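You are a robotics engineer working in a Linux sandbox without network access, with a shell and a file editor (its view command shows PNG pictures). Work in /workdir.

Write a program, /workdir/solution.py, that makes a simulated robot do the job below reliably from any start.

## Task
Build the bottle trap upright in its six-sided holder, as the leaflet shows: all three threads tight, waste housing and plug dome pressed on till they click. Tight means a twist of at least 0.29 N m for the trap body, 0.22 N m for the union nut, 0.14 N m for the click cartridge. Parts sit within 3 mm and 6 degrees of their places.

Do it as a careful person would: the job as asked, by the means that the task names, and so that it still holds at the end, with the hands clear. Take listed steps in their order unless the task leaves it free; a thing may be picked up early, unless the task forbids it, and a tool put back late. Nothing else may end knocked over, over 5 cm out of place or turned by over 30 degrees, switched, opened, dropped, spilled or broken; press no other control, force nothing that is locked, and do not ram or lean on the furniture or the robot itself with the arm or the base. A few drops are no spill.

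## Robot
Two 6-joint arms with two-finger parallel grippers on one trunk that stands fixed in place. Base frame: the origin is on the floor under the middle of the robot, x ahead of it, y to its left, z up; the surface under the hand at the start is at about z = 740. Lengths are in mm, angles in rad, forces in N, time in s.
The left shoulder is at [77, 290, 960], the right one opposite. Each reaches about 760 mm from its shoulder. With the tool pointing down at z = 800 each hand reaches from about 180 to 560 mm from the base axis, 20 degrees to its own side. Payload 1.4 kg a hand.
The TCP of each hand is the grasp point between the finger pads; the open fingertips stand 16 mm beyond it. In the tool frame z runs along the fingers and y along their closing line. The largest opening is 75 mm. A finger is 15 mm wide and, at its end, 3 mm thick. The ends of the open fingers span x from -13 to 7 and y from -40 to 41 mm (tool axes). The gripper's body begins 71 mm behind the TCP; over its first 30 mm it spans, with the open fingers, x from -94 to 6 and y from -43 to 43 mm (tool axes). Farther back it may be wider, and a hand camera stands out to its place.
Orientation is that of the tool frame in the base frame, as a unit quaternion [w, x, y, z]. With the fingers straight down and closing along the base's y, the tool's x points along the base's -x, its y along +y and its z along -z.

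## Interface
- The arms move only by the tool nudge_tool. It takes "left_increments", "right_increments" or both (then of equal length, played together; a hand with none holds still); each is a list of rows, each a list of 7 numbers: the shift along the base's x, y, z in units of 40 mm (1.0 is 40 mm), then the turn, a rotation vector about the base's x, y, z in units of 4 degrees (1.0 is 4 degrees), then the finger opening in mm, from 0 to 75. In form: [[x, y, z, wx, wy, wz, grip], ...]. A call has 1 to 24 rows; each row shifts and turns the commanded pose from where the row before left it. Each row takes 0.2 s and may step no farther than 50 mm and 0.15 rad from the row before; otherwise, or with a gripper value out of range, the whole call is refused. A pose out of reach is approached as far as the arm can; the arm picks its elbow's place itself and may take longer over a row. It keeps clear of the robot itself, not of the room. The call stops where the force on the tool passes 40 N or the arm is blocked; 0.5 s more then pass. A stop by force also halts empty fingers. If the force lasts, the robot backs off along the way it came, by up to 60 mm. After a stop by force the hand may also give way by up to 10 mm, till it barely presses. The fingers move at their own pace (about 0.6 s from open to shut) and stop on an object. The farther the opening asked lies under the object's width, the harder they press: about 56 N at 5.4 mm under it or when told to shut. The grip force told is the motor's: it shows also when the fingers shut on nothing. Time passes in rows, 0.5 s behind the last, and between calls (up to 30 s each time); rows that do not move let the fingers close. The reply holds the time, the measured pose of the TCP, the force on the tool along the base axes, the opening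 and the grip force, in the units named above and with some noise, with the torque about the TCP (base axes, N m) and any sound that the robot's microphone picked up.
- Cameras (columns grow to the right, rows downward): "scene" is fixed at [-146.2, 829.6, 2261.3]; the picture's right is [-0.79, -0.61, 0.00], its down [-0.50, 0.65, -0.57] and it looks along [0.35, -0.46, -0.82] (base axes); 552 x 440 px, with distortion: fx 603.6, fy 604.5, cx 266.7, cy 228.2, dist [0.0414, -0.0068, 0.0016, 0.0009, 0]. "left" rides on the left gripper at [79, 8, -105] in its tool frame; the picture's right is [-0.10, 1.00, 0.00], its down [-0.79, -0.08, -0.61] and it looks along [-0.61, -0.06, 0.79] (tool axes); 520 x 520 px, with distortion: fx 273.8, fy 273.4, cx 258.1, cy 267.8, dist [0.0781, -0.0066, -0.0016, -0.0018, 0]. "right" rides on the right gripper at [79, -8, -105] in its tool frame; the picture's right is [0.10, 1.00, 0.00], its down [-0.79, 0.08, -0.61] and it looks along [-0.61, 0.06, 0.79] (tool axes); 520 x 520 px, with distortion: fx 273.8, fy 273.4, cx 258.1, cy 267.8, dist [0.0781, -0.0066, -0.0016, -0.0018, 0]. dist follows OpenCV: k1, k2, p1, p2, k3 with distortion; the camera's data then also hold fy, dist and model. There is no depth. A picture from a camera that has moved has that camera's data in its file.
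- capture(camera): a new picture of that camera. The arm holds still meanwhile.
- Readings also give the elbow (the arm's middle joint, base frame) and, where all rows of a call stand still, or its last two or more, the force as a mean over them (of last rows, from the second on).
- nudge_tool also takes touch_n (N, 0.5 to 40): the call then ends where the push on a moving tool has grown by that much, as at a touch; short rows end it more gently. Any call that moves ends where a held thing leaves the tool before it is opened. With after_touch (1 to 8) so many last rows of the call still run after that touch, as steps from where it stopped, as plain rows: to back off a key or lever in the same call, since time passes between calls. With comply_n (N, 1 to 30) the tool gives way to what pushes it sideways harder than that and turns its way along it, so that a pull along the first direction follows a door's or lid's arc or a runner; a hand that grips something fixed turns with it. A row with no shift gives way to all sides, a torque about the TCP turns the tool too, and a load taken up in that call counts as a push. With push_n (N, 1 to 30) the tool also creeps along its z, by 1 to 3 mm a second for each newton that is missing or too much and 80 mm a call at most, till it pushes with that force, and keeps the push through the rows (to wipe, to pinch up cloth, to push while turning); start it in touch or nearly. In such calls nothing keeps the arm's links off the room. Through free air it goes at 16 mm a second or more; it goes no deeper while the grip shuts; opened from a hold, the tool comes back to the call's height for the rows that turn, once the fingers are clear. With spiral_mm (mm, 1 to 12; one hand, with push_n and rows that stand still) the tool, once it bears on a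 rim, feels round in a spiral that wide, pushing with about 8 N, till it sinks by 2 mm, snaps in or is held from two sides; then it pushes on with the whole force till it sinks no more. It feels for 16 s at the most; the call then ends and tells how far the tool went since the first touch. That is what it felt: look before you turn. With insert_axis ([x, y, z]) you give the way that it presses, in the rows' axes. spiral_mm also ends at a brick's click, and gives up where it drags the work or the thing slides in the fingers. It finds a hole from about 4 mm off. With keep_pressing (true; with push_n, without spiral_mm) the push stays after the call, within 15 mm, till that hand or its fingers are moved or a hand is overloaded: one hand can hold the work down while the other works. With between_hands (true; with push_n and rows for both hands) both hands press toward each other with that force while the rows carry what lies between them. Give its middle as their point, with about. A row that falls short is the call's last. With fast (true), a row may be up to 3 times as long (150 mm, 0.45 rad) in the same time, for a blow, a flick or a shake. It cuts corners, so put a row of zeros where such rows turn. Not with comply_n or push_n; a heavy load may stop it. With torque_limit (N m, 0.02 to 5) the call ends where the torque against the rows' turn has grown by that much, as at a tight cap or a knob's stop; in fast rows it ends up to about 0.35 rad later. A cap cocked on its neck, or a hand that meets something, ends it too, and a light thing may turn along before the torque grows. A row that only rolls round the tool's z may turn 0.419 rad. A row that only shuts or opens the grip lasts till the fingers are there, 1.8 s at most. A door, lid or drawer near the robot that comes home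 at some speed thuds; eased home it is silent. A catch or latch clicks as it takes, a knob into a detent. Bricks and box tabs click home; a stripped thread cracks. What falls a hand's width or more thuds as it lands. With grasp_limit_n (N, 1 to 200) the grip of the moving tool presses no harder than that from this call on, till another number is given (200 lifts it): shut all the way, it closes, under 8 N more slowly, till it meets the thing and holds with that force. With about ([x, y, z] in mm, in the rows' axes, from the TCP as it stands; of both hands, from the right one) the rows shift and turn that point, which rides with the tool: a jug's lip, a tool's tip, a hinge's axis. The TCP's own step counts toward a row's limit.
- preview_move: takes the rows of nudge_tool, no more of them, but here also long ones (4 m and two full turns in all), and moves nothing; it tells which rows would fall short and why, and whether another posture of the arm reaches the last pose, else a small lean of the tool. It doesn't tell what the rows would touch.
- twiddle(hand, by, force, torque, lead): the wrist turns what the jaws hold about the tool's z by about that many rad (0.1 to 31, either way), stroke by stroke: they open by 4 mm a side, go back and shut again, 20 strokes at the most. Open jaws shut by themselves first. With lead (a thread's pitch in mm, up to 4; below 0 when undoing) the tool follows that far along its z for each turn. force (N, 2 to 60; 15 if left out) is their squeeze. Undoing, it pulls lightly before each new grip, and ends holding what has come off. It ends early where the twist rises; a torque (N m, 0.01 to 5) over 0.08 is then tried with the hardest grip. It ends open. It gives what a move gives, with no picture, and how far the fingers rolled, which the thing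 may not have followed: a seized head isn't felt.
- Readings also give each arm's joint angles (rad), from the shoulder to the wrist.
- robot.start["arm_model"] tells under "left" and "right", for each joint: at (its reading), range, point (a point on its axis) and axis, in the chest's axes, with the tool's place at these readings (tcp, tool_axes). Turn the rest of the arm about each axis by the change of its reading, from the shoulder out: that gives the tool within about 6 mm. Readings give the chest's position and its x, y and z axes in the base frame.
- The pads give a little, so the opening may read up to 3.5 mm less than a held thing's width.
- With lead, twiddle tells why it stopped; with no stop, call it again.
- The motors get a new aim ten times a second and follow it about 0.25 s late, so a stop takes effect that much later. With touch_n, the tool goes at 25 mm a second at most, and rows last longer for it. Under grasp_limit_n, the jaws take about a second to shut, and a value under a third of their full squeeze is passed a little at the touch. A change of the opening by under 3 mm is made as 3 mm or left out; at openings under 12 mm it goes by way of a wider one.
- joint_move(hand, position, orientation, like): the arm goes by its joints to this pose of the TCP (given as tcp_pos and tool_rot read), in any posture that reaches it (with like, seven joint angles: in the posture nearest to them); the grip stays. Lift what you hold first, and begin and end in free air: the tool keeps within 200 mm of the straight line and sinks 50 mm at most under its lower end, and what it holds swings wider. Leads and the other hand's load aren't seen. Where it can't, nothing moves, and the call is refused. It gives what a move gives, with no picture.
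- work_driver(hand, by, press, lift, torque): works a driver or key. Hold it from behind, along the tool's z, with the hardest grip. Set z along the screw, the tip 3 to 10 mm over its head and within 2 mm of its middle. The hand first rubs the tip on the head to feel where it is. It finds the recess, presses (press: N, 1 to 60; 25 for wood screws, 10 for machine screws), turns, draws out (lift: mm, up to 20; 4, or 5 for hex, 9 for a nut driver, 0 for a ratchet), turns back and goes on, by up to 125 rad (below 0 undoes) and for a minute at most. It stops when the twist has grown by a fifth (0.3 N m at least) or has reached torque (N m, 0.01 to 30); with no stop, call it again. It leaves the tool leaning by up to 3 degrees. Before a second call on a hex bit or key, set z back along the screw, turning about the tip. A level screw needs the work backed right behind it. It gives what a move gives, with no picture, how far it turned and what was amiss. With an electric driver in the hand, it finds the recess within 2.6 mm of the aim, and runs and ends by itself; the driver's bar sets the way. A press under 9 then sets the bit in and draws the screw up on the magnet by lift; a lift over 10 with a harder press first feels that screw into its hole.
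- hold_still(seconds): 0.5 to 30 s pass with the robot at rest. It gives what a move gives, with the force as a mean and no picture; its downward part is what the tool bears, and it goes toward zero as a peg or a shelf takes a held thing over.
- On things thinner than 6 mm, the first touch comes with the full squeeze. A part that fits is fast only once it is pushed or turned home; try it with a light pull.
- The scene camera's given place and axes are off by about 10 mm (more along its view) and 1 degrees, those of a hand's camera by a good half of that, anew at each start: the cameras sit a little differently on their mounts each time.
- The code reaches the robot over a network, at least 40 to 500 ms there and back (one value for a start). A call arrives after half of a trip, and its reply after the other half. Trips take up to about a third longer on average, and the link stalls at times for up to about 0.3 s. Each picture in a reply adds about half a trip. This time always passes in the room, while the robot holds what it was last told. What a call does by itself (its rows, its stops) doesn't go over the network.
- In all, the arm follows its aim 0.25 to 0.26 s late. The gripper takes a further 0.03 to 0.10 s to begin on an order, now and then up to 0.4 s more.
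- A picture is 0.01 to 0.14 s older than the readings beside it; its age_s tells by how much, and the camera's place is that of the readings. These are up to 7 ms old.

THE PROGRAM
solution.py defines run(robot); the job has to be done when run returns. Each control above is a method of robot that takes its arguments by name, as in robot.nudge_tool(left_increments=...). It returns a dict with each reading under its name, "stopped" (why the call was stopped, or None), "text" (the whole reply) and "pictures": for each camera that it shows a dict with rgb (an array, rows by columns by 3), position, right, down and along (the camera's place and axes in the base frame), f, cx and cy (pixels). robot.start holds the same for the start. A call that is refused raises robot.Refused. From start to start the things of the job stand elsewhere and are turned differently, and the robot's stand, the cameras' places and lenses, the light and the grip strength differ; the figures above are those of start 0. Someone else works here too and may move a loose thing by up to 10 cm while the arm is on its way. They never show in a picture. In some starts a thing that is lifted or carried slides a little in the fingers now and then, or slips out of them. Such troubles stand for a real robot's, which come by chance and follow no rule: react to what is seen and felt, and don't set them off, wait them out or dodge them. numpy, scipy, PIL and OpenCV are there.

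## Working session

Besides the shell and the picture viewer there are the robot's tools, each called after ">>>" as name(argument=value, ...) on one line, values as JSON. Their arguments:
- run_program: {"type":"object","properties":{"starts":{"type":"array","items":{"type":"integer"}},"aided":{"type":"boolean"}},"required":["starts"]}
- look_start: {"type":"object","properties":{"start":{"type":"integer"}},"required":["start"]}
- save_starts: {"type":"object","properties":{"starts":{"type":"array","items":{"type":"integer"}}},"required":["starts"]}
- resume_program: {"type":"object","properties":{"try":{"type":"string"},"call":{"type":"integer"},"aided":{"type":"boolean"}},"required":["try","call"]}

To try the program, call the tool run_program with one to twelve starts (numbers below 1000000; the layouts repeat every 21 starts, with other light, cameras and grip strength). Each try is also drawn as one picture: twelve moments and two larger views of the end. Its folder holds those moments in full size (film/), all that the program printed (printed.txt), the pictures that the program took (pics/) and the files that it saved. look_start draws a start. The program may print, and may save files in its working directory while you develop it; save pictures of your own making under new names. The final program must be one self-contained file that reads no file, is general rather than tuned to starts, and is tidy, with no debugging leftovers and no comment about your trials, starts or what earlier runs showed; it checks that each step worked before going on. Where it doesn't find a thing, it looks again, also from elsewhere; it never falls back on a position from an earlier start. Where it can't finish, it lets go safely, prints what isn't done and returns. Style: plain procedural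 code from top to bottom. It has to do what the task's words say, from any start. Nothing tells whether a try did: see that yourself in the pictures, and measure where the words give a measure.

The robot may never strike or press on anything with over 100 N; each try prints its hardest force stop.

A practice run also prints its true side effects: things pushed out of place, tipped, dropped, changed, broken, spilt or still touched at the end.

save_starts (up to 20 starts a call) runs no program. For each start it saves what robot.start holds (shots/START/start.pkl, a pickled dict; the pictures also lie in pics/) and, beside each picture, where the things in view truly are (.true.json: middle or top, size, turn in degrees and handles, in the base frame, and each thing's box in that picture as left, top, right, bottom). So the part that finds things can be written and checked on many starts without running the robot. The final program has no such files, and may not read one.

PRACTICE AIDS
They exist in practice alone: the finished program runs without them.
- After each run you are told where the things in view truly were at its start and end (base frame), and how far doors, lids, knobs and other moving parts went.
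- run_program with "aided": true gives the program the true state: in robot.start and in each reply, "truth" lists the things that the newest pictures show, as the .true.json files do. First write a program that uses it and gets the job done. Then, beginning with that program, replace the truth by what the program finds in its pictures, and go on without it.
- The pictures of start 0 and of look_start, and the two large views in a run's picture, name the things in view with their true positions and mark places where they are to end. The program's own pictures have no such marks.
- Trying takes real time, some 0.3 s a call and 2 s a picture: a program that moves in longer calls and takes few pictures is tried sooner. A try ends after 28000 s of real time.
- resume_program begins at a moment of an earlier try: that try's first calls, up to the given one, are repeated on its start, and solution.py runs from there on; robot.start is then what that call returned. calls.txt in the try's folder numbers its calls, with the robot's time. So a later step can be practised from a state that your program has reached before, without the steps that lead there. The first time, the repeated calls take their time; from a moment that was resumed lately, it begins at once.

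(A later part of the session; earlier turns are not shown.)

```bash
cd /workdir/dev; cd ../runs/089_start167; ls; ls pics | wc -l; cut -c1-150 calls.txt | sed -n '440,640p'
```

```text
calls.txt
film
film.png
pics
printed.txt
solution.py
418
440 683.2 s nudge_tool
441 684.1 s nudge_tool
442 685.0 s nudge_tool
443 685.9 s nudge_tool
444 686.8 s nudge_tool
445 687.0 s capture
446 688.2 s nudge_tool
447 689.1 s nudge_tool
448 690.0 s nudge_tool
449 690.9 s nudge_tool
450 691.1 s capture
451 692.3 s nudge_tool
452 693.2 s nudge_tool
453 694.1 s nudge_tool
454 695.9 s nudge_tool
455 697.0 s nudge_tool
456 698.3 s nudge_tool
457 698.5 s capture
458 701.5 s nudge_tool
459 702.8 s nudge_tool
460 708.7 s nudge_tool
461 709.9 s nudge_tool
462 710.1 s capture
463 710.4 s capture
464 712.6 s nudge_tool
465 712.8 s capture
466 713.1 s capture
467 714.7 s nudge_tool
468 715.6 s nudge_tool
469 715.8 s capture
470 716.1 s capture
471 717.9 s nudge_tool
472 718.8 s nudge_tool
473 719.7 s nudge_tool
474 720.6 s nudge_tool
475 721.5 s nudge_tool
476 722.4 s nudge_tool
477 723.3 s nudge_tool
478 724.2 s nudge_tool
479 725.1 s nudge_tool
480 726.0 s nudge_tool
481 726.9 s nudge_tool
482 727.8 s nudge_tool
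483 728.7 s nudge_tool
484 729.6 s nudge_tool
485 730.5 s nudge_tool
486 731.4 s nudge_tool
487 732.3 s nudge_tool
488 733.9 s nudge_tool
489 735.8 s nudge_tool
490 735.9 s capture
491 736.2 s capture
492 744.7 s nudge_tool
493 745.8 s nudge_tool
494 746.9 s nudge_tool
495 750.1 s nudge_tool
496 750.3 s capture
497 751.7 s nudge_tool
498 753.0 s nudge_tool
499 753.9 s nudge_tool
500 754.1 s capture
501 755.3 s nudge_tool
502 756.2 s nudge_tool
503 757.1 s nudge_tool
504 758.0 s nudge_tool
505 758.9 s nudge_tool
506 759.8 s nudge_tool
507 761.7 s nudge_tool
508 762.8 s nudge_tool
509 764.1 s nudge_tool
510 764.3 s capture
511 768.3 s nudge_tool
512 769.6 s nudge_tool
513 774.8 s nudge_tool
514 775.8 s nudge_tool
515 776.0 s capture
516 776.3 s capture
517 778.8 s nudge_tool
518 779.7 s nudge_tool
519 779.9 s capture
520 780.2 s capture
521 781.9 s nudge_tool
522 782.8 s nudge_tool
523 783.7 s nudge_tool
524 783.9 s capture
525 784.2 s capture
526 785.8 s nudge_tool
527 786.0 s capture
528 786.3 s capture
529 787.9 s nudge_tool
530 788.9 s nudge_tool
531 789.8 s nudge_tool
532 790.6 s nudge_tool
533 791.6 s nudge_tool
534 792.5 s nudge_tool
535 793.4 s nudge_tool
536 794.3 s nudge_tool
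537 795.2 s nudge_tool
538 796.1 s nudge_tool
539 797.0 s nudge_tool
540 797.9 s nudge_tool
541 798.8 s nudge_tool
542 799.7 s nudge_tool
543 800.6 s nudge_tool
544 801.5 s nudge_tool
545 802.4 s nudge_tool
546 803.3 s nudge_tool
547 804.2 s nudge_tool
548 805.3 s nudge_tool
549 807.0 s nudge_tool
550 807.2 s capture
551 807.5 s capture
552 814.8 s nudge_tool
553 815.9 s nudge_tool
554 819.1 s nudge_tool
555 819.3 s capture
556 820.7 s nudge_tool
557 822.0 s nudge_tool
558 822.9 s nudge_tool
559 823.8 s nudge_tool
560 824.7 s nudge_tool
561 824.9 s capture
562 826.2 s nudge_tool
563 827.1 s nudge_tool
564 828.1 s nudge_tool
565 829.0 s nudge_tool
566 829.9 s nudge_tool
567 830.8 s nudge_tool
568 832.5 s nudge_tool
569 833.6 s nudge_tool
570 834.9 s nudge_tool
571 835.1 s capture
572 839.8 s nudge_tool
573 841.1 s nudge_tool
574 846.3 s nudge_tool
575 846.5 s capture
576 846.8 s capture
577 849.2 s nudge_tool
578 850.1 s nudge_tool
579 850.3 s capture
580 850.6 s capture
581 852.4 s nudge_tool
582 852.6 s capture
583 852.9 s capture
584 854.5 s nudge_tool
585 855.4 s nudge_tool
586 856.4 s nudge_tool
587 857.2 s nudge_tool
588 858.1 s nudge_tool
589 859.1 s nudge_tool
590 860.0 s nudge_tool
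591 860.9 s nudge_tool
592 861.8 s nudge_tool
593 862.7 s nudge_tool
594 863.6 s nudge_tool
595 864.5 s nudge_tool
596 865.4 s nudge_tool
597 866.3 s nudge_tool
598 867.2 s nudge_tool
599 868.1 s nudge_tool
600 869.0 s nudge_tool
601 869.9 s nudge_tool
602 873.6 s nudge_tool
603 873.8 s capture
604 874.1 s capture
605 876.6 s nudge_tool
606 881.7 s nudge_tool
607 885.9 s nudge_tool
608 887.3 s nudge_tool
609 888.4 s nudge_tool
610 889.9 s nudge_tool
611 890.8 s nudge_tool
612 892.8 s nudge_tool
613 893.7 s nudge_tool
614 894.9 s nudge_tool
615 895.9 s nudge_tool
616 897.8 s nudge_tool
617 898.0 s capture
618 901.3 s nudge_tool
619 902.5 s nudge_tool
620 902.7 s capture
621 904.2 s nudge_tool
622 905.6 s nudge_tool
623 907.1 s nudge_tool
624 908.2 s nudge_tool
625 908.3 s capture
626 911.0 s nudge_tool
627 911.2 s capture
628 925.3 s nudge_tool
629 925.5 s capture
630 928.1 s nudge_tool
631 928.3 s capture
632 948.0 s nudge_tool
633 948.1 s capture
634 952.2 s nudge_tool
635 952.4 s capture
636 971.7 s nudge_tool
637 971.9 s capture
638 973.4 s nudge_tool
639 974.7 s nudge_tool
640 975.6 s nudge_tool
```

View /workdir/runs/089_start167/film.png

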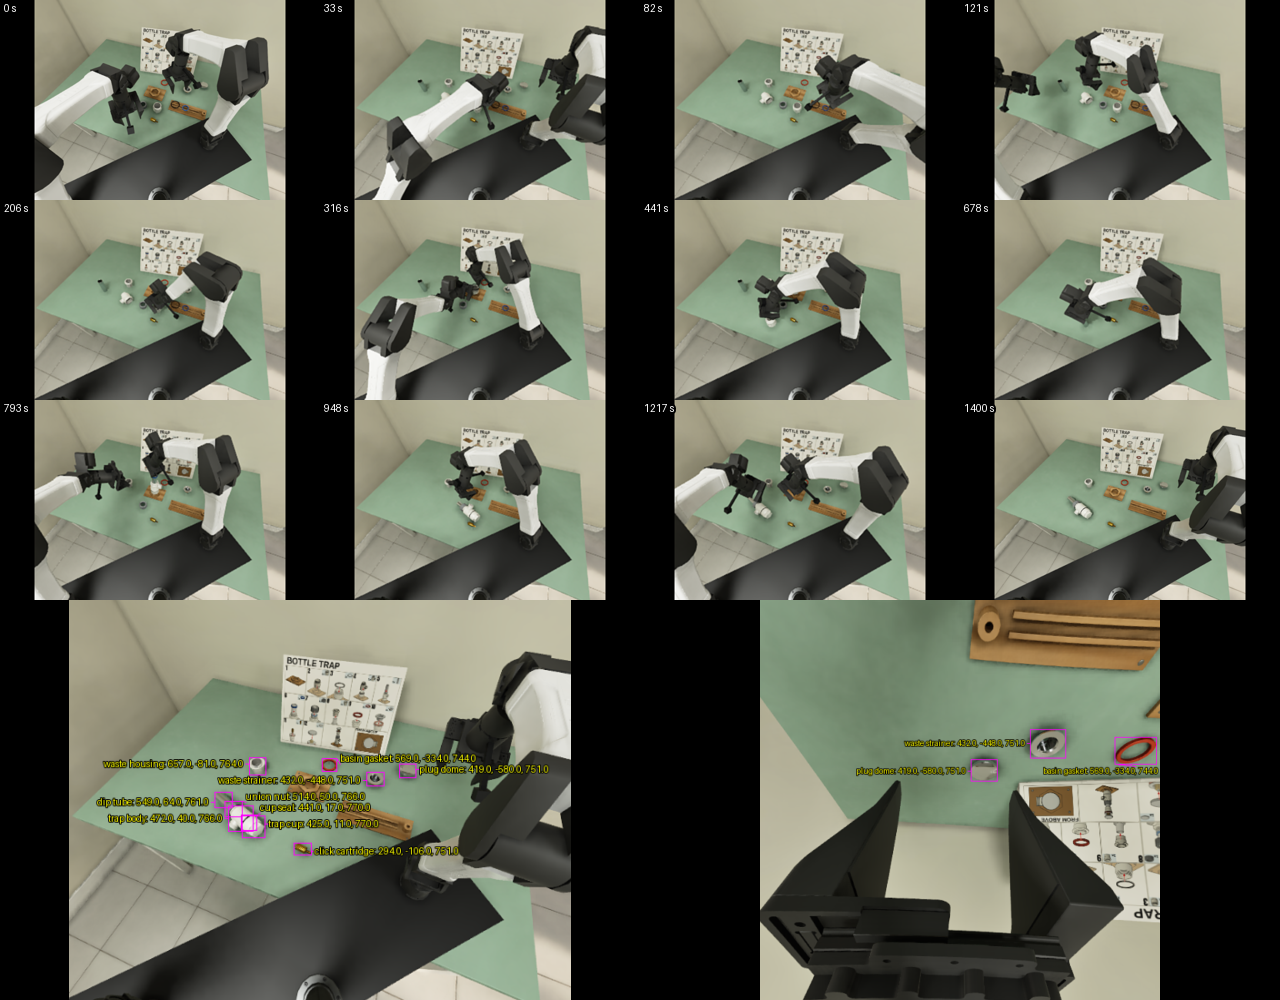

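```bash
cd /workdir/dev; cat > raw.py <<'E'
import sys,glob,cv2,numpy as np
run,lo,hi=sys.argv[1],int(sys.argv[2]),int(sys.argv[3]); size=int(sys.argv[4]) if len(sys.argv)>4 else 390
d='/workdir/runs/'+run
calls=[int(l.split()[0]) for l in open(d+'/calls.txt') if 'capture' in l]
fs=[f for f in sorted(glob.glob(d+'/pics/*.png'),key=lambda f:int(f.split('/')[-1].split('_')[0])) if int(f.split('/')[-1].split('_')[0])]
ims=[]
for k,f in zip(calls[len(calls)-len(fs):],fs):
    if lo<=k<=hi:
        im=cv2.resize(cv2.imread(f),(size,size),interpolation=cv2.INTER_AREA); cv2.putText(im,'%d %s'%(k,f.split('_')[-1][0]),(3,14),0,.5,(255,255,0),1); ims.append(im)
n=max(1,1600//size)
while len(ims)%n: ims.append(0*ims[0])
cv2.imwrite('a.png',np.vstack([np.hstack(ims[i:i+n]) for i in range(0,len(ims),n)]))
E
python3 raw.py 089_start167 571 625; cat src/30_move.py | sed -n '1,110p'
```

```text
# ---------------------------------------------------------------- keeping clear of things

# Balls (x, y, z, radius) that cover a shut finger and the rest of the hand, in the tool frame.
FINGER_BALLS = np.array([[4.5, 1.5, 13.5, 2], [-3, 1.5, 13.5, 2], [4, 2.3, 6, 2.6], [-10, 2, 6, 2.4], [4, 2.8, -3, 3], [-18, 2.8, -3, 3],
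                         [3, 4, -12, 4], [-11, 4, -12, 4], [-25, 4, -12, 4], [1, 7, -26, 7], [-17, 7, -26, 7], [-36, 7, -26, 7],
                         [-2, 11, -42, 10], [-26, 11, -42, 10], [-46, 10, -30, 10], [-60, 13, -40, 15],
                         [-5, 13, -60, 13], [-36, 13, -60, 13], [-62, 13, -60, 13], [-82, 13, -66, 16]])
HAND_BALLS = np.array([[x, y, -82, 16] for x in (-9, -44, -80) for y in (-30, 0, 30)]
                      + [[-44, 0, -115, 36], [-44, 0, -160, 38], [-44, 0, -200, 40], [-80, 0, -102, 15]]
                      + [[10, 0, -124, 10], [35, 0, -122, 10], [60, 0, -120, 10]])


def hand_balls(hand, gap, spare=0.0):
    """Balls that cover a hand, with some room to spare round all but the fingers."""
    cameras = [[*(lens - 14 * axes[:, 2]), 17] for lens, axes in (mount(hand), mount(hand, S.errors[hand]))]
    fingers = [(FINGER_BALLS + [0, gap / 2, 0, 0]) * [1, side, 1, 1] for side in (1, -1)]
    return np.vstack(fingers + [np.vstack([HAND_BALLS, cameras]) + [0, 0, 0, spare]])


def arm_balls(hand, pose, balls):
    """Balls that ride with the tool, put into the base frame, and those of the forearm and of the motor that stands out from the wrist."""
    _, elbow, forearm, wrist = links(hand, inverse(hand, pose, loose=True))[0]
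    outward = unit(np.cross(np.cross(UP, wrist - shoulder(hand)), forearm - wrist))
    own = [[*at, 40] for at in np.linspace(elbow, forearm, 5)] + [[*(wrist + 63 * outward), 44]]
    return np.vstack([np.c_[place(pose, balls[:, :3]), balls[:, 3]], own])


def surroundings(blocks, table=True):
    """A function that tells how near some balls come to the table or to blocks (pose, half size, rounded or not)."""
    middles, axes = np.array([b[0][0] for b in blocks], float), np.array([b[0][1] for b in blocks])
    halves, rounded = np.array([b[1] for b in blocks], float), np.array([b[2] for b in blocks])

    def nearest(balls):
        out = np.abs((balls[:, :3] - middles[:, None]) @ axes)
        out[rounded, :, 0], out[rounded, :, 1] = norm(out[rounded, :, :2]), 0
        out -= halves[:, None]
        distance = (norm(np.maximum(out, 0)) + np.minimum(out.max(-1), 0)).min(0)
        return ((np.minimum(distance, balls[:, 2] - TABLE) if table else distance) - balls[:, 3]).min()
    return nearest


def apart(balls, others):
    return (cdist(balls[:, :3], others[:, :3]) - others[:, 3] - balls[:, 3:]).min()


def room_for(hand):
    """A function that tells how near the arm, with what it holds, comes to anything at a pose of its tool."""
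    other = OTHER[hand]
    its_balls = arm_balls(other, aim(other), hand_balls(other, S.grip[other]))
    own = hand_balls(hand, S.gap[hand])
    if hand in S.hold:
        own = np.vstack([own, part_balls(S.hold[hand].name, S.hold[hand].pose)])
    nearest = surroundings(obstacles())

    def room(pose):
        balls = arm_balls(hand, pose, own)
        return min(nearest(balls), apart(balls, its_balls) - 15)
    return room


# ---------------------------------------------------------------- moving

def read_pose(reply, hand):
    w, x, y, z = reply[hand + "_tool_rot"]
    return np.array(reply[hand + "_tcp_pos"], float), Rotation.from_quat([x, y, z, w]).as_matrix()


def with_backlash(hand, read):
    """A read pose, turned by what the first joint's link trails its motor."""
    R = rz(S.trail[hand])
    return shoulder(hand) + R @ (read[0] - shoulder(hand)), R @ read[1]


def note(reply):
    S.reply = reply
    for hand in SIDE:
        read = read_pose(reply, hand)
        motor = bearing(place(read, -WRIST_TO_TCP) - shoulder(hand))
        S.trail[hand] = np.clip(S.trail[hand] + S.motor.get(hand, motor) - motor, -BACKLASH, BACKLASH)
        S.motor[hand], S.read[hand], S.gap[hand] = motor, with_backlash(hand, read), reply[hand + "_finger_gap"]
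    return reply


def here(hand):
    return true_pose(hand, S.read[hand])


def aim(hand):
    return true_pose(hand, S.command[hand])


def send(hand, path, make_room=True, **options):
    """Plays a path of motor poses with the grip that is set; gives the last reply. An idle hand that bars the way is parked."""
    for first in range(0, len(path), 24):
        rows = []
        for pose in path[first:first + 24]:
            before = S.command[hand]
            rows.append([*((pose[0] - before[0]) / 40), *(turn_vector(pose[1] @ before[1].T) / (4 * DEG)), S.grip[hand]])
            S.command[hand] = pose
        reply = note(S.robot.nudge_tool(**{hand + "_increments": np.array(rows).tolist()}, **options))
        ended = reply["stopped"] or "out of reach" in reply["text"]
        if ended:
            S.command[hand] = S.read[hand]
        if hand in S.hold and (S.gap[hand] < 0.3 * S.hold[hand].width or "left the tool" in reply["text"]):
            S.lost_at, S.grip[hand] = place(here(hand), S.hold[hand].pose[0]), 75.0
            raise Trouble(f"the {S.hold.pop(hand).name} slipped out of the fingers")
        if "other arm" in reply["text"] and make_room and S.grip[OTHER[hand]]:
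            park(OTHER[hand], False)
            rest = path[np.argmin([norm(pose[0] - S.read[hand][0]) + 100 * norm(turn_vector(pose[1] @ S.read[hand][1].T)) for pose in path]):]
            return send(hand, line_steps(S.command[hand], rest[0], 5) + rest[1:], False, **options)
```

View /workdir/dev/a.png

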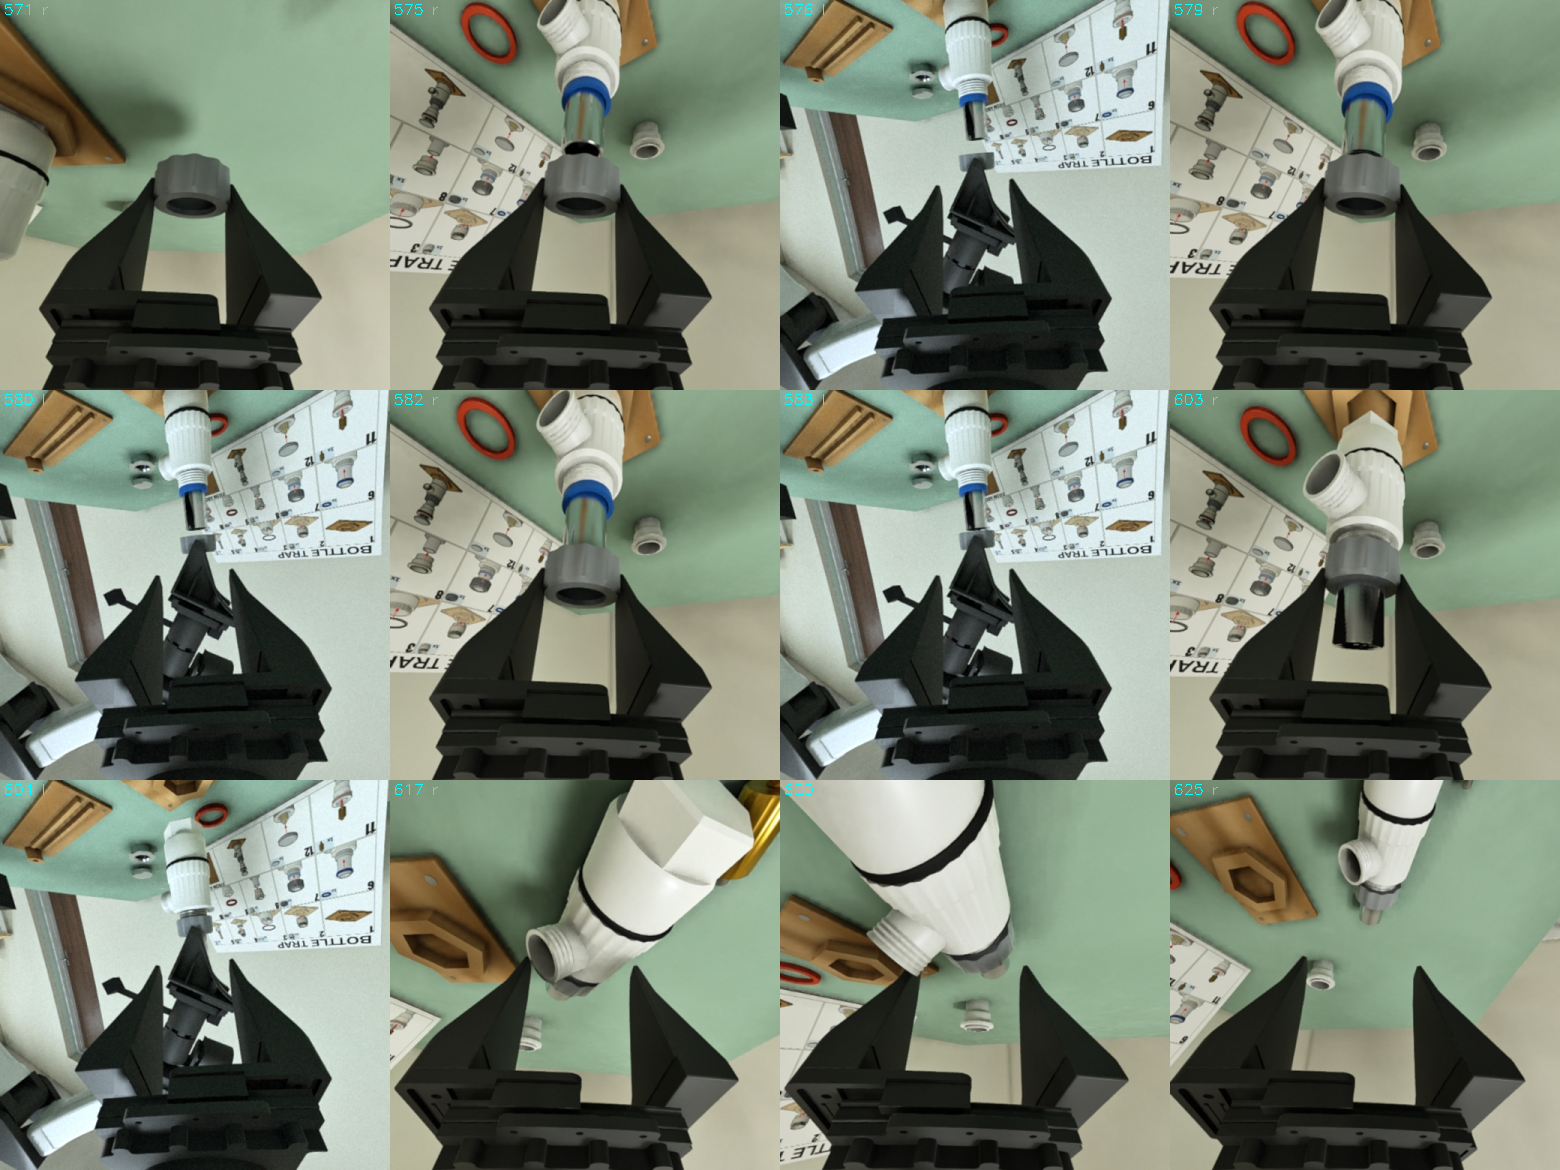

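```bash
cd /workdir/dev; sed -n 1,45p src/46_parts.py | cut -c1-200; cat > t73.py <<'E'
import glob,re,collections
R=collections.defaultdict(list)
for d in sorted(glob.glob('/workdir/runs/0[5-8]*_start*')):
    run=d.split('/')[-1]
    if int(run[:3])<52: continue
    try: L=[l.split() for l in open(d+'/log.txt')]
    except: continue
    cur=None
    for w in L:
        if len(w)>3 and w[1]=='=====':
            cur=None
            if w[2]=='put_in': cur=[run,w[0]]; R[w[3]].append(cur)
        elif cur is not None and w[1]=='lowered':
            cur.append(round(float(w[2])-float(w[4])+2,1))
        elif cur is not None and w[1] in('seated','take'): cur=None
for n in ('body','nut','cartridge','tube','cup','housing','strainer','dome','washer'):
    print(n, sorted(c[2] for c in R[n] if len(c)==3))
    for c in R[n]:
        if len(c)>3: print('    ',c)
E
python3 t73.py | cut -c1-900
```

```text
# ---------------------------------------------------------------- the parts, in the leaflet's order

def part(profile, grips, squeeze, mate, seat, let_go=0.0, lying=None, slope=0.0, free=0.0):
    """Describes a part.

    grips: (width, height that the fingertips go down to, distance from the axis); squeeze: the grip in N; mate: what it goes on;
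    seat: its foot's height in the trap; let_go: how far above that it is let go; lying: its middle's height when it lies on its side;
    free: how far it goes down past its mate's top before the fit gets close.
    """
    radius = max(corner[0] for corner in profile)
    return SimpleNamespace(pieces=[turned(profile)], grips=[(*grip, 0)[:3] for grip in grips], squeeze=squeeze, mate=mate, seat=seat,
                           let_go=let_go, lying=lying or radius, slope=slope, free=free, height=max(corner[1] for corner in profile), radius=radius)


PARTS = {
    "cup": part([(0, 0, 0), (22, 0, 0), (22, 14, 0), (28, 19, 0), (28, 44, 1), (24.45, 44, 0), (24.45, 57.3, 0), (23.5, 58, 0),
                 (21.25, 58, 1), (21.25, 15, 0), (0, 15, 0)], [(56, 24)], 30, "holder", 8),
    "seal": part([(25.35, 1, 0), (26.1, 0, 0), (29, 0, 0), (30, 1, 0), (30, 3, 0), (29, 4, 0), (26.1, 4, 0), (25.35, 3, 0)],
                 [(4.6, -1.5, 27.7), (4.6, -1.5, -27.7)], 12, "cup", 52, 17),
    "body": part([(26.1, 0, 1), (29.7, 0, 1), (29.7, 14, 0), (28.1, 14, 0), (28.1, 53, 1), (25, 56, 1), (20.5, 56, 0), (20.5, 70, 0),
                  (19.5, 72, 0), (17.65, 72, 1), (17.65, 20, 0), (26.1, 20, 0)], [(41, 58), (60, 9)], 40, "cup", 56, 6, 28.3, 0.04),
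    "tube": part([(14, 0, 0), (15.4, 0, 0), (16, 0.8, 0), (16, 99.2, 0), (15.4, 100, 0), (14, 100, 1)], [(32, 74), (32, 15), (32, 42)], 30, "body", 84),
    "washer": part([(16.7, 0, 1), (18.9, 0, 1), (20.5, 8, 1), (16.4, 8, 1)], [(41, -2)], 22, "tube", 128, 3),
    "nut": part([(21.5, 0, 1), (25.8, 0, 1), (25.8, 21, 0), (24, 24, 1), (16.7, 24, 1), (16.7, 21, 0), (21.5, 21, 0)], [(52, 5)], 30, "tube", 116, 6, free=18),
    "housing": part([(16.5, 0, 1), (21.1, 0, 1), (21.1, 19.3, 0), (24.1, 22, 0), (24.1, 40, 0), (29, 40, 0), (29, 44, 1), (21.5, 44, 0),
                     (21.5, 47.6, 0), (20.3, 49, 0), (18.65, 49, 1), (18.65, 20, 0), (0, 20, 0), (0, 19, 0), (16.5, 19, 0)], [(58, 33), (42, 2)], 200, "tube", 168, 1, 25.4, -0.19),
    "gasket": part([(22, 0, 0), (29, 0, 1), (29, 7, 0), (28, 8, 0), (22.8, 8, 0), (22, 7.2, 0)], [(7, 2.5, 25.5), (7, 2.5, -25.5)], 12, "housing", 212, 7.5),
    "strainer": part([(4.5, 0, 0), (16.3, 0, 0), (17.85, 1.5, 0), (17.85, 18, 0), (30, 18, 0), (29.25, 20.2, 1), (18, 22, 1),
                      (15.6, 18, 1), (15.6, 2, 0), (4.5, 2, 0)], [(60, 11), (36, 1), (5, 20, 26)], 25, "housing", 201, 12, 20, -0.58),
    "cartridge": part([(0, 0, 0), (3, 0, 0), (3.75, 1, 0), (3.75, 18, 0), (10.9, 18, 1), (10.9, 50, 1), (4.1, 50, 0), (4.1, 57.3, 0),
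                       (3.3, 58, 0), (0, 58, 0)], [(22, 40), (22, 30), (22, 36)], 30, "strainer", 186, 5, free=18),
    "dome": part([(0, 0, 0), (12.3, 0, 1), (12.3, 9, 1), (29, 9, 1), (28.2, 16.4, 1), (21, 19.2, 0), (11, 21.3, 0), (0, 22, 0)],
                 [(58, 5)], 200, "cartridge", 236, 1),
}
PARTS["body"].pieces.append(turned([(13.15, 20, 0), (15.8, 20, 0), (15.8, 47, 1), (13.15, 47, 1)], (np.array([0, 0, 35.0]), ry(np.pi / 2))))
CLICKS = "housing", "dome"
RINGS = "seal", "washer", "gasket"
LYING = "body", "cartridge"  # these are laid out on their sides
OUTLET = -84 * DEG  # the body's turn on the holder as it is put on; two turns and a little more bring its outlet to the right
CUP_FOOT = 45.0, 14.0  # across flats, height


def foot_edges(eye):
    """The edges of the cup's six-sided foot that face the eye."""
    corners = hexagon(CUP_FOOT[0])Traceback (most recent call last):
  File "/workdir/dev/t73.py", line 13, in <module>
    elif cur is not None and w[1]=='lowered':
                             ~^^^
IndexError: list index out of range
```

```bash
cd /workdir/dev; cat src/85_screw.py; sed -n '110,214p' src/30_move.py
```

```text
# ---------------------------------------------------------------- screwing

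# For each thread: its pitch, the twist that is asked, and the one that is aimed at, as the readings are rough.
THREADS = {"body": (3.0, 0.29, 0.47), "nut": (3.0, 0.22, 0.43), "cartridge": (1.25, 0.14, 0.28)}


def arm_error(hand, known, others=()):
    """How far off the arm is at the tower, by what its camera shows, or else as it is known."""
    view = look(hand)
    hide_hand(view, OTHER[hand], S.fixed["holder"][0])
    shift = -register(view, others)
    return shift if view.registered else known


def close_in(hand, pose, others=()):
    """Takes the open hand to a pose at the tower, guided by its camera; gives how far off the arm is there."""
    travel(hand, backed(pose, 40))
    shift = arm_error(hand, np.zeros(3), others)
    go_straight(hand, (pose[0] + shift, pose[1]), 8)
    shift = arm_error(hand, shift, others)
    settle(hand, (pose[0] + shift, pose[1]))
    return shift


def brace(hand):
    """Holds the housing by its neck, from the side, so that it can't turn along."""
    foot, choices = S.places["housing"][0], []
    for aside in np.arange(0, 51, 5) * DEG:
        R = tool(bearing(foot - shoulder(hand)) - SIDE[hand] * aside, 90 * DEG)
        pose = foot - 2 * UP - 11 * R[:, 2], R
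        choices.append((min(slack(hand, pose), slack(hand, backed(pose, 40)), 0.12) + 0.01 * aside, pose))
    S.grip[hand] = 70.0
    close_in(hand, max(choices, key=lambda choice: choice[0])[1])
    set_grip(hand, 0, grasp_limit_n=200)
    if abs(S.gap[hand] - 41) > 4:
        raise Trouble("the housing isn't held by its neck")


def let_loose(hand, opening, strained=True):
    """Takes the strain off the arm, opens the fingers and draws them back."""
    if strained:
        go_straight(hand, here(hand))
    set_grip(hand, opening)
    go_straight(hand, backed(aim(hand)), 10)


def stroke_pose(name, foot, heading, tilt):
    return compose((foot + (2.5 if name == "body" else 1) * UP, np.eye(3)), grasp(name, 0, heading, tilt))


def plan_strokes(name, foot, hand, opening):
    """The lean and the first and last heading for long strokes round a part."""
    nearest, plans = surroundings(obstacles([name])), []
    balls = hand_balls(hand, opening)
    its_balls = arm_balls(OTHER[hand], here(OTHER[hand]), hand_balls(OTHER[hand], 70))
    for tilt in (0, 12, 22, 30, 37, 45, 52, 60, 68, 76):
        run = 0
        for heading in bearing(foot - shoulder(hand)) + np.arange(-110, 111, 5) * DEG:
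            pose = stroke_pose(name, foot, heading, tilt * DEG)
            own = arm_balls(hand, pose, balls)
            fine = min(slack(hand, pose), slack(hand, backed(pose, 40)) + 0.04) > 0.1 and nearest(own) > -0.5 and apart(own, its_balls) > 6
            run = run + 1 if fine else 0
            plans.append((min(run, 25) + 0.05 * run - 0.15 * abs(tilt - 22), tilt * DEG, heading, run - 1))
    _, tilt, first, steps = max(plans)
    if steps < 5:
        raise Trouble(f"no room to turn the {name}")
    spare = max(steps - 24, 0) * 2.5 * DEG
    return tilt, first - spare, first - steps * 5 * DEG + spare


def screw(name, hand):
    """Turns a part down its thread, stroke by stroke, till the twist shows that it is tight; gives how far it turned."""
    pitch, asked, wanted = THREADS[name]
    (foot, axes), width = S.places[name], PARTS[name].grips[0][0]
    length = 2 * np.pi * (foot - seat_pose(name)[0])[2] / pitch
    S.grip[hand] = opening = 40.0 if name == "cartridge" else 72.0
    tilt, first, last = plan_strokes(name, foot, hand, opening)
    middle = (first + last) / 2
    offsets, lag = {middle: close_in(hand, stroke_pose(name, foot, middle, tilt))}, aim(hand)[0] - here(hand)[0]
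    turned_by, idle, twists, best, careful, misses = 0.0, [], [0, 0], 0.0, 0, 0

    def heading():
        return first + wrap(bearing(-aim(hand)[1][:, 0]) - first)

    def foot_after(angle):
        return foot - min(turned_by + max(angle, 0), length) * pitch / (2 * np.pi) * UP

    def turn_to(goal, step, lift=0.0, **options):
        start, known = heading(), sorted(offsets)
        angles = np.linspace(start, goal, int(abs(goal - start) / (step * DEG)) + 2)[1:]
        shifts = lag + np.transpose([np.interp(angles, known, [offsets[angle][k] for angle in known]) for k in range(3)])
        shifts[:-2] += lift * UP
        reply = follow(hand, [stroke_pose(name, foot_after(start - angle) + shift, angle, tilt) for angle, shift in zip(angles, shifts)], **options)
        return reply, start - heading()

    while best < wanted and turned_by < length + 1.2 * 2 * np.pi and first - last > 15 * DEG and misses < 3:
        if S.grip[hand] or heading() < last + 0.5 * DEG:
            set_grip(hand, opening)
            if "out of reach" in turn_to(first, 6.5, 2.5)[0]["text"]:
                first = min(heading(), first) - 4 * DEG
                continue
            if first not in offsets:
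                offsets[first] = arm_error(hand, offsets[middle])
            settle(hand, stroke_pose(name, foot_after(0) + offsets[first], first, tilt), (1.2, 1.2, 1))
            lag = aim(hand)[0] - here(hand)[0]
            set_grip(hand, 0, grasp_limit_n=200)
            if abs(S.gap[hand] - width + 1) > 4:
                first, S.grip[hand], misses = first - 15 * DEG, opening, misses + 1
                continue
        if careful:
            reply, angle = turn_to(heading() - 1.5 * DEG, 2)
            twists.append(reply[hand + "_torque"][2] - np.median(idle or [0.07]))
            best, careful = max(best, np.mean(twists[-3:])), 4 if twists[-1] > 0.5 * asked else careful - 1
        else:
            near_end = turned_by + first - last > length - np.pi / 2
            reply, angle = turn_to(last, 2.5 if near_end else 5, torque_limit=0.5 * wanted)
            careful = 4 if reply["stopped"] or reply[hand + "_torque"][2] > np.median(idle or [0.07]) + asked else 0
            idle += [reply[hand + "_torque"][2]] * (not careful and not near_end)
        turned_by += angle
        S.places[name] = foot_after(0), rz(-turned_by) @ axes
        if "out of reach" in reply["text"]:
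            last = heading() + 4 * DEG
        if S.gap[hand] < width - 6:
            break
    let_loose(hand, opening)
    if best < asked + 0.04:
        raise Trouble(f"the {name} doesn't get tight")
    return turned_by
            return send(hand, line_steps(S.command[hand], rest[0], 5) + rest[1:], False, **options)
        if ended:
            break
    return reply


def joint_steps(hand, start, goal, step=35.0):
    """Motor angles along the way from one posture to another, a row apart."""
    probe = [forward(hand, start + (goal - start) * u) for u in np.linspace(0, 1, 7)]
    length = 6 * max(max(norm(b[0] - a[0]) / step, norm(turn_vector(b[1] @ a[1].T)) / 0.125)
                     for a, b in zip(probe, probe[1:]))
    return np.linspace(start, goal, int(length) + 2)[1:]


def line_steps(start, goal, step):
    """Poses along the straight way from one pose to another."""
    shift, turning = goal[0] - start[0], turn_vector(goal[1] @ start[1].T)
    rows = int(max(norm(shift) / step, norm(turning) / 0.1)) + 1
    return [(start[0] + shift * k / rows, turn(turning * k / rows) @ start[1]) for k in range(1, rows + 1)]


def follow(hand, poses, **options):
    return send(hand, [forward(hand, motor_joints(hand, pose)) for pose in poses], **options)


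def go_straight(hand, pose, step=15.0, **options):
    return follow(hand, line_steps(aim(hand), pose, step), **options)


def shift_by(hand, shift, step=15.0, **options):
    at, R = aim(hand)
    return go_straight(hand, (at + shift, R), step, **options)


def set_grip(hand, opening, **options):
    S.grip[hand] = float(np.clip(opening, 0, 75))
    return send(hand, [S.command[hand]], **options)


def find_way(hand, start, goal):
    """Postures that lead from one to another clear of everything, or None. Trees of ways grow from both ends till they meet."""
    room_at = room_for(hand)

    def room(q):
        return room_at(real_pose(hand, q, S.errors[hand]))

    def free(a, b):
        return all(room(q) + 2 > min(25, *(there + 0.3 * norm(forward(hand, q)[0] - at) for there, at in ends))
                   for q in joint_steps(hand, a, b, 20)[::-1])

    def nearest(ways, q):
        return min(ways, key=lambda way: norm((way[-1] - q) * [2, 2, 1.5, 1, 1, 0.7]))

    def cut_short(way):
        ahead = next(k for k in range(len(way) - 1, 0, -1) if k == 1 or free(way[0], way[k]))
        return [way[ahead]] + (cut_short(way[ahead:]) if ahead < len(way) - 1 else [])

    ends = [(room(q), forward(hand, q)[0]) for q in (start, goal)]
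    if ends[1][0] < 0:
        return None
    if free(start, goal):
        return [goal]
    random, trees = np.random.default_rng(len(S.tried)), ([[start]], [[goal]])
    for k in range(900):
        spread = random.uniform(0.1, 0.4 + k / 400)
        toward = start + random.random() * (goal - start) + spread * (0.6 * random.normal(size=6) + [0, -0.8, 0, 0, 0, 0])
        way = nearest(trees[k % 2], toward)
        stop = np.clip(way[-1] + (toward - way[-1]) * random.uniform(0.2, 1), JOINT_LOW + 0.1, JOINT_HIGH - 0.1)
        if free(way[-1], stop):
            trees[k % 2].append(way + [stop])
            first, last = nearest(trees[0], stop), nearest(trees[1], stop)
            if free(first[-1], last[-1]):
                return cut_short(first + last[::-1])
    return None


def travel(hand, pose, make_room=True):
    """Takes the hand to a pose by a way that is clear; the other hand makes room if it has to."""
    if S.grip[hand] and abs(S.grip[hand] - S.gap[hand]) > 5:
        set_grip(hand, S.grip[hand])
    for _ in range(3):
        q = inverse(hand, S.command[hand], loose=True)
        way = find_way(hand, q, motor_joints(hand, pose))
        if way is None and make_room:
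            park(OTHER[hand], False)
            way = find_way(hand, q, motor_joints(hand, pose))
        if way is None:
            raise Trouble(f"no clear way for the {hand} hand")
        path = [forward(hand, step) for a, b in zip([q, *way], way) for step in joint_steps(hand, a, b)]
        if send(hand, path, make_room)["stopped"]:
            break
        miss = norm(here(hand)[0] - pose[0])
        if miss > 4.5:
            S.command[hand] = S.read[hand]
        if miss < 30:
            return go_straight(hand, pose) if miss > 4.5 else S.reply
    raise Trouble(f"the {hand} hand was stopped on its way")


def park(hand, make_room=True):
    pose = np.array([215, 470 * SIDE[hand], 1010.0]), tool(0.8 * SIDE[hand], 0.3)
    if S.watcher == hand:
        S.watcher = None
    if norm(aim(hand)[0] - pose[0]) > 25:
        travel(hand, pose, make_room)
```

```bash
cd /workdir/dev; sed -i "s/L=\[l.split() for l in open(d+'\/log.txt')\]/L=[l.split() for l in open(d+'\/log.txt') if len(l.split())>2]/" t73.py; python3 t73.py | cut -c1-700
```

```text
body [0.3, 0.8, 1.3, 1.6, 1.7, 1.8, 1.9, 2.0, 2.0, 2.1, 2.1, 2.1, 2.2, 2.2, 2.2, 2.2, 2.2, 2.2, 2.3, 2.3, 2.3, 2.4, 2.4, 2.4, 2.4, 2.4, 2.4, 2.4, 2.5, 2.5, 2.5, 2.5, 2.5, 2.5, 2.5, 2.5, 2.5, 2.6, 2.6, 2.6, 2.6, 2.6, 2.6, 2.6, 2.7, 2.7, 2.7, 2.7, 2.7, 2.7, 2.7, 2.7, 2.8, 2.8, 2.8, 2.8, 2.8, 2.8, 2.8, 2.9, 2.9, 2.9, 2.9, 2.9, 2.9, 3.0, 3.0, 3.0, 3.0, 3.0, 3.0, 3.1, 3.1, 3.1, 3.1, 3.1, 3.2, 3.2, 3.3, 3.4, 3.4, 3.4, 3.4, 3.6, 3.8, 3.9, 4.0]
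nut [-0.6, 0.6, 0.9, 0.9, 1.1, 1.1, 1.1, 1.2, 1.2, 1.2, 1.3, 1.3, 1.3, 1.3, 1.4, 1.4, 1.5, 1.6, 1.6, 1.6, 1.6, 1.6, 1.6, 1.7, 1.7, 1.7, 1.7, 1.7, 1.7, 1.7, 1.8, 1.8, 1.8, 1.8, 1.8, 1.9, 1.9, 1.9, 2.0, 2.0, 2.0, 2.1, 2.1, 2.1, 2.1, 2.1, 2.2, 2.2, 2.2, 2.2, 2.2, 2.3, 2.3, 2.3, 2.3, 2.4, 2.4, 2.5, 2.6, 2.7, 2.7, 2.9, 2.9]
     ['052_start50', '390', -1.8, 2.4]
     ['052_start52', '433', -5.8, 1.2]
     ['055_start46', '410', -3.6, 1.7]
     ['060_start85', '628', -3.8, -3.4, 1.3]
     ['061_start86', '599', -39.8, -9.7, 4.0]
     ['068_start102', '425', -41.7, -41.0, -39.9, -41.8, 2.7]
     ['071_start110', '491', -41.5, -10.9, -40.7, -41.9, 2.2]
     ['071_start111', '494', -2.2, 1.8]
     ['071_start114', '492', -39.5, 1.6]
     ['075_start121', '591', -41.1, 1.4]
     ['075_start126', '590', -1.4, 1.2]
     ['075_start130', '457', -1.7, 1.6]
     ['077_start133', '815', -1.7, -0.8]
     ['077_start136', '557', -1.2, 2.8]
     ['077_start137', '452', -1.0, 1.5]
     ['085_start150', '617', -1.6, -1.0, 2.0]
     ['085_start151', '455', -11.5, 1.4]
     ['085_start153', '559', -40.8, -41.0, -2.0, -1.8, 2.6]
cartridge [-4.4, -3.4, -2.6, -2.5, -1.2, -1.1, -1.1, 0.0, 0.5, 0.9, 1.8, 2.0, 2.0, 2.0, 2.1, 2.2, 2.2, 2.2, 2.2, 2.3, 2.3, 2.3, 2.3, 2.4, 2.4, 2.4, 2.4, 2.4, 2.4, 2.5, 2.6, 2.6, 2.6, 2.6, 2.6, 2.6, 2.6, 2.7, 2.7, 2.7, 2.8, 2.8, 2.9, 2.9, 2.9, 2.9, 2.9, 3.0, 3.0, 3.0, 3.1, 3.1, 3.1, 3.2, 3.2, 3.2, 3.3, 3.4, 3.5, 3.7, 3.7, 3.8, 4.4]
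     ['052_start51', '856', -10.0, 2.2]
     ['052_start52', '767', -11.1, -10.5, 2.3]
     ['052_start56', '686', -9.3, 2.9]
     ['052_start59', '745', -9.2, 2.6]
     ['055_start46', '784', -9.7, -10.2, 1.9]
     ['055_start47', '993', -3.8, 4.7]
     ['055_start49', '776', -9.8, 2.1]
     ['055_start63', '914', -3.5, 2.7]
     ['055_start72', '762', -9.2, -9.0, -9.1, -9.0, 3.8]
     ['068_start101', '764', -9.7, -10.1, -9.7, -10.0, 2.4]
     ['071_start109', '936', -40.6, -6.5]
     ['071_start115', '804', -10.8, 3.2]
     ['071_start116', '765', -10.2, 1.9]
     ['071_start96', '864', -9.1, 3.8]
     ['075_start117', '868', -10.0, 2.5]
     ['075_start127', '789', -10.9, 3.4]
     ['075_start130', '839', -10.6, -11.1, -10.4, -10.0, 2.3]
     ['077_start135', '1031', -14.1, 2.2]
     ['085_start150', '1032', -3.8, 2.4]
     ['085_start153', '1012', -9.7, 5.0]
     ['088_start154', '863', -9.8, -10.7, -10.3, -10.8, -2.7, -10.2, -10.3, -10.1]
tube [0.9, 1.6, 1.6, 2.0, 2.0, 2.0, 2.1, 2.1, 2.2, 2.2, 2.2, 2.2, 2.3, 2.3, 2.3, 2.4, 2.4, 2.4, 2.4, 2.4, 2.4, 2.5, 2.5, 2.5, 2.5, 2.5, 2.5, 2.6, 2.6, 2.6, 2.6, 2.6, 2.6, 2.6, 2.7, 2.7, 2.7, 2.7, 2.7, 2.7, 2.8, 2.8, 2.8, 2.8, 2.8, 2.8, 2.8, 2.9, 2.9, 2.9, 2.9, 2.9, 3.0, 3.0, 3.0, 3.0, 3.0, 3.0, 3.0, 3.1, 3.1, 3.1, 3.2, 3.2, 3.2, 3.2, 3.2, 3.2, 3.3, 3.3, 3.3, 3.3, 3.3, 3.3, 3.4, 3.4, 3.5, 3.5, 3.6, 3.9, 4.0, 4.2, 4.4]
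     ['071_start115', '341', -38.5, 3.1]
cup [2.6, 2.9, 3.0, 3.1, 3.1, 3.2, 3.2, 3.2, 3.3, 3.3, 3.3, 3.3, 3.3, 3.4, 3.4, 3.4, 3.4, 3.4, 3.4, 3.4, 3.5, 3.5, 3.5, 3.5, 3.5, 3.5, 3.5, 3.5, 3.5, 3.6, 3.6, 3.6, 3.6, 3.7, 3.7, 3.7, 3.7, 3.7, 3.7, 3.8, 3.8, 3.8, 3.8, 3.8, 3.8, 3.8, 3.8, 3.9, 3.9, 3.9, 3.9, 3.9, 3.9, 3.9, 3.9, 4.0, 4.0, 4.0, 4.0, 4.0, 4.0, 4.0, 4.0, 4.0, 4.0, 4.0, 4.1, 4.1, 4.1, 4.1, 4.1, 4.2, 4.2, 4.3, 4.3, 4.3, 4.3, 4.3, 4.3, 4.3, 4.4, 4.4, 4.5, 4.5, 4.6, 4.7]
     ['052_start53', '107', -5.5, -7.5, -9.8, -7.4, -4.9, -4.9, -6.3, -5.0]
     ['055_start58', '112', -5.3, -5.1, -5.8, -5.8, -6.8, -8.1, -8.6, -4.0]
     ['060_start87', '218', -6.3, 4.0]
     ['060_start90', '160', -6.1, -7.0, -6.0, 3.3]
     ['060_start92', '103', -3.8, 3.0]
     ['060_start94', '160', -4.5, -5.0, -3.0, -6.4, -0.5]
     ['060_start94', '292', -4.1, -3.8, -4.8, -3.4, -4.0, -5.5, -5.2, -1.0]
     ['060_start94', '492', -4.3, -5.0, -3.8, -3.9, -3.7, -3.4, -4.8, -0.8]
     ['060_start94', '699', -4.9, -5.3, -5.0, -4.3, -4.2, -4.8, -4.1, 0.4]
     ['060_start94', '899', -5.5, -5.8, -4.9, -5.2, -4.9, -3.9, -6.3, 1.1]
     ['068_start103', '114', -5.3, 3.3]
     ['068_start96', '141', -3.4, 3.6]
     ['071_start96', '145', -5.4, -5.1, 3.4]
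     ['075_start117', '146', -3.7, 3.2]
     ['075_start121', '116', -4.1, -5.0, -5.2, -5.5, 3.4]
     ['075_start123', '103', -5.6, 3.2]
     ['075_start126', '121', -3.9, 3.3]
     ['077_start132', '241', -4.9, 4.2]
     ['085_start146', '105', -2.5, 3.1]
housing [0.3, 0.6, 0.7, 0.7, 0.8, 0.9, 1.0, 1.1, 1.1, 1.1, 1.1, 1.1, 1.2, 1.2, 1.2, 1.2, 1.2, 1.2, 1.3, 1.4, 1.5, 1.5, 1.5, 1.5, 1.5, 1.5, 1.5, 1.6, 1.6, 1.6, 1.6, 1.6, 1.6, 1.7, 1.7, 1.7, 1.7, 1.7, 1.8, 1.8, 1.8, 1.8, 1.8, 1.8, 1.8, 1.8, 1.8, 1.8, 1.8, 1.9, 1.9, 1.9, 1.9, 1.9, 1.9, 2.0, 2.0, 2.0, 2.1, 2.1, 2.1, 2.1, 2.1, 2.2, 2.2, 2.2, 2.3, 2.5, 2.5, 2.5, 2.5, 2.5, 2.6, 2.7, 2.9]
     ['052_start62', '614', -12.1, -12.9, -12.3, -10.5, -10.6, 1.7]
     ['060_start86', '879', 2.4, 3.7]
     ['060_start86', '996', 2.3, 0.3]
     ['060_start86', '1116', 3.3, 3.2]
     ['060_start86', '1228', 3.3, 2.5]
     ['060_start86', '1347', 2.3, 1.2]
     ['075_start121', '735', -13.8, -14.2, 0.9]
strainer [0.4, 1.1, 2.2, 3.5, 3.6, 3.7, 3.7, 3.7, 3.9, 4.0, 4.2, 4.5, 4.5, 4.5, 4.5, 4.7, 4.7, 4.8, 4.8, 4.9, 4.9, 4.9, 5.0, 5.1, 5.2, 5.2, 5.2, 5.2, 5.2, 5.3, 5.3, 5.3, 5.3, 5.4, 5.4, 5.4, 5.5, 5.5, 5.5, 5.6, 5.6, 5.6, 5.7, 5.7, 5.8, 5.8, 5.9, 5.9, 5.9, 5.9, 6.0, 6.0, 6.0, 6.0, 6.0, 6.0, 6.0, 6.1, 6.2, 6.2, 6.2, 6.2, 6.3, 6.3, 6.4, 6.4, 6.5, 6.6, 6.8, 6.9, 7.6, 7.6, 7.7, 7.7]
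     ['071_start96', '813', -1.9, 3.0]
     ['077_start138', '1120', -2.1, -2.7, 5.0]
dome [-0.5, -0.4, -0.3, -0.2, -0.1, 0.0, 0.0, 0.0, 0.0, 0.1, 0.1, 0.2, 0.2, 0.2, 0.3, 0.3, 0.3, 0.3, 0.3, 0.3, 0.3, 0.4, 0.4, 0.4, 0.5, 0.6, 0.7, 0.7, 0.7, 0.7, 0.7, 0.7, 0.7, 0.8, 0.8, 0.8, 0.8, 0.8, 0.8, 0.8, 0.9, 1.0, 1.0, 1.0, 1.0, 1.0, 1.0, 1.0, 1.0, 1.0, 1.0, 1.1, 1.1, 1.2, 1.2, 1.2, 1.2, 1.2, 1.2, 1.3, 1.4, 1.4, 1.5, 1.5, 1.6, 1.7]
     ['055_start49', '1030', -5.7, 1.1]
     ['055_start53', '1006', -4.6, -1.2, -1.7, -1.2, -1.9, -1.4, -1.7, -1.4]
     ['055_start53', '1199', -1.7, -1.6, -5.0, -0.8, -1.6]
     ['055_start83', '920', -4.8, 2.1]
     ['060_start85', '1484', -5.1, 1.7]
     ['075_start129', '1068', -4.8, -5.4, -5.3, 1.6]
washer [-0.3, 0.0, 0.4, 0.7, 0.8, 1.0, 1.0, 1.2, 1.2, 1.5, 1.5, 1.6, 1.6, 1.7, 1.7, 1.7, 1.9, 1.9, 1.9, 1.9, 1.9, 2.0, 2.1, 2.2, 2.2, 2.2, 2.2, 2.3, 2.3, 2.3, 2.4, 2.5, 2.5, 2.5, 2.5, 2.6, 2.7, 2.7, 2.8, 2.8, 2.9, 2.9, 2.9, 2.9, 2.9, 2.9, 2.9, 3.0, 3.0, 3.0, 3.1, 3.1, 3.1, 3.3, 3.3, 3.3, 3.3, 3.3, 3.3, 3.3, 3.4, 3.4, 3.4, 3.4, 3.4, 3.5, 3.5, 3.5, 3.6, 3.7, 3.7, 3.7, 3.8, 4.1, 4.3]
     ['055_start58', '590', -2.0, 4.3]
     ['055_start73', '387', -50.5, 3.0]
     ['060_start86', '605', -50.5, -50.8, 4.0]
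     ['060_start95', '513', -51.0, 4.4]
     ['065_start88', '606', -51.0, -50.4, -50.9, -50.9, -49.8, -49.7, 2.3]
     ['068_start104', '484', -44.8, -49.4, -42.2, 2.9]
     ['068_start97', '409', -48.0, -49.7, 1.7]
     ['071_start110', '417', -44.8, 1.2]
     ['075_start126', '500', -50.6, 1.7]
     ['075_start129', '475', -48.2, 2.6]
     ['085_start146', '529', -44.2, 1.4]
```

```bash
cd /workdir/dev; grep -n capture ../runs/089_start164/calls.txt | awk -F'[: ]' '{printf "%s(%d) ", $2,$3}' | cut -c1-1500; python3 raw.py 089_start164 205 400 260; cat r1.py | head -60
```

```text
3(5) 5(9) 7(11) 9(13) 11(18) 13(21) 15(26) 17(30) 19(32) 21(35) 23(39) 25(44) 27(49) 30(58) 32(61) 34(65) 36(69) 38(75) 40(79) 42(81) 44(85) 46(90) 48(93) 50(97) 52(101) 55(108) 57(111) 59(114) 61(116) 63(120) 65(123) 67(127) 69(129) 71(132) 73(136) 75(139) 77(141) 79(145) 81(148) 83(152) 85(154) 88(190) 93(194) 97(199) 101(208) 102(208) 107(213) 108(214) 112(217) 113(217) 116(220) 117(220) 129(232) 130(232) 135(246) 141(251) 147(258) 151(267) 152(268) 155(271) 156(271) 158(273) 159(273) 162(277) 163(277) 167(287) 169(289) 184(303) 186(309) 188(311) 198(321) 200(324) 202(326) 214(338) 218(352) 227(360) 234(367) 250(387) 252(393) 256(397) 266(407) 270(418) 271(418) 275(423) 276(423) 278(425) 279(425) 281(427) 282(427) 291(437) 292(437) 296(449) 298(451) 306(460) 349(566) 352(571) 358(577) 368(586) 372(596) 373(596) 379(602) 380(602) 385(607) 386(607) 388(609) 389(609) 412(630) 413(631) 417(641) 426(649) 430(654) 434(664) 435(664) 443(671) 444(672) 446(674) 447(674) 473(698) 474(698) 478(708) 487(717) 493(723) 497(733) 498(733) 501(737) 502(737) 505(740) 506(740) 531(765) 532(765) 535(768) 536(769) 538(770) 539(771) 563(793) 564(793) 567(799) 569(801) 576(809) 635(932) 639(943) 643(946) 651(954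) 655(964) 656(964) 659(967) 660(968) 664(971) 665(972) 669(975) 670(975) 700(1003) 701(1004) 705(1014) 711(1019) 715(1024) 719(1035) 720(1035) 723(1038) 724(1039) 726(1041) 727(1041) 729(1043) 730(1043) 733(1047) 734(1047) 735(1049) 736(1049) 740(1060) 745(1065) 753(1073) 757(1084) 758(1
CASES=[('086_start154',490),('086_start155',474)]
def main(robot):
    def miss(c):
        r=pickle.load(open('/workdir/runs/%s/state_%d.pkl'%c,'rb'))[0]['reply']
        return sum(norm(np.subtract(r[h+'_tcp_pos'],robot.start[h+'_tcp_pos'])) for h in SIDE)
    more=restore(robot,*min(CASES,key=miss))
    persist(4,build_in,loose_parts()[0])
def run(robot): guarded(main,robot)
```

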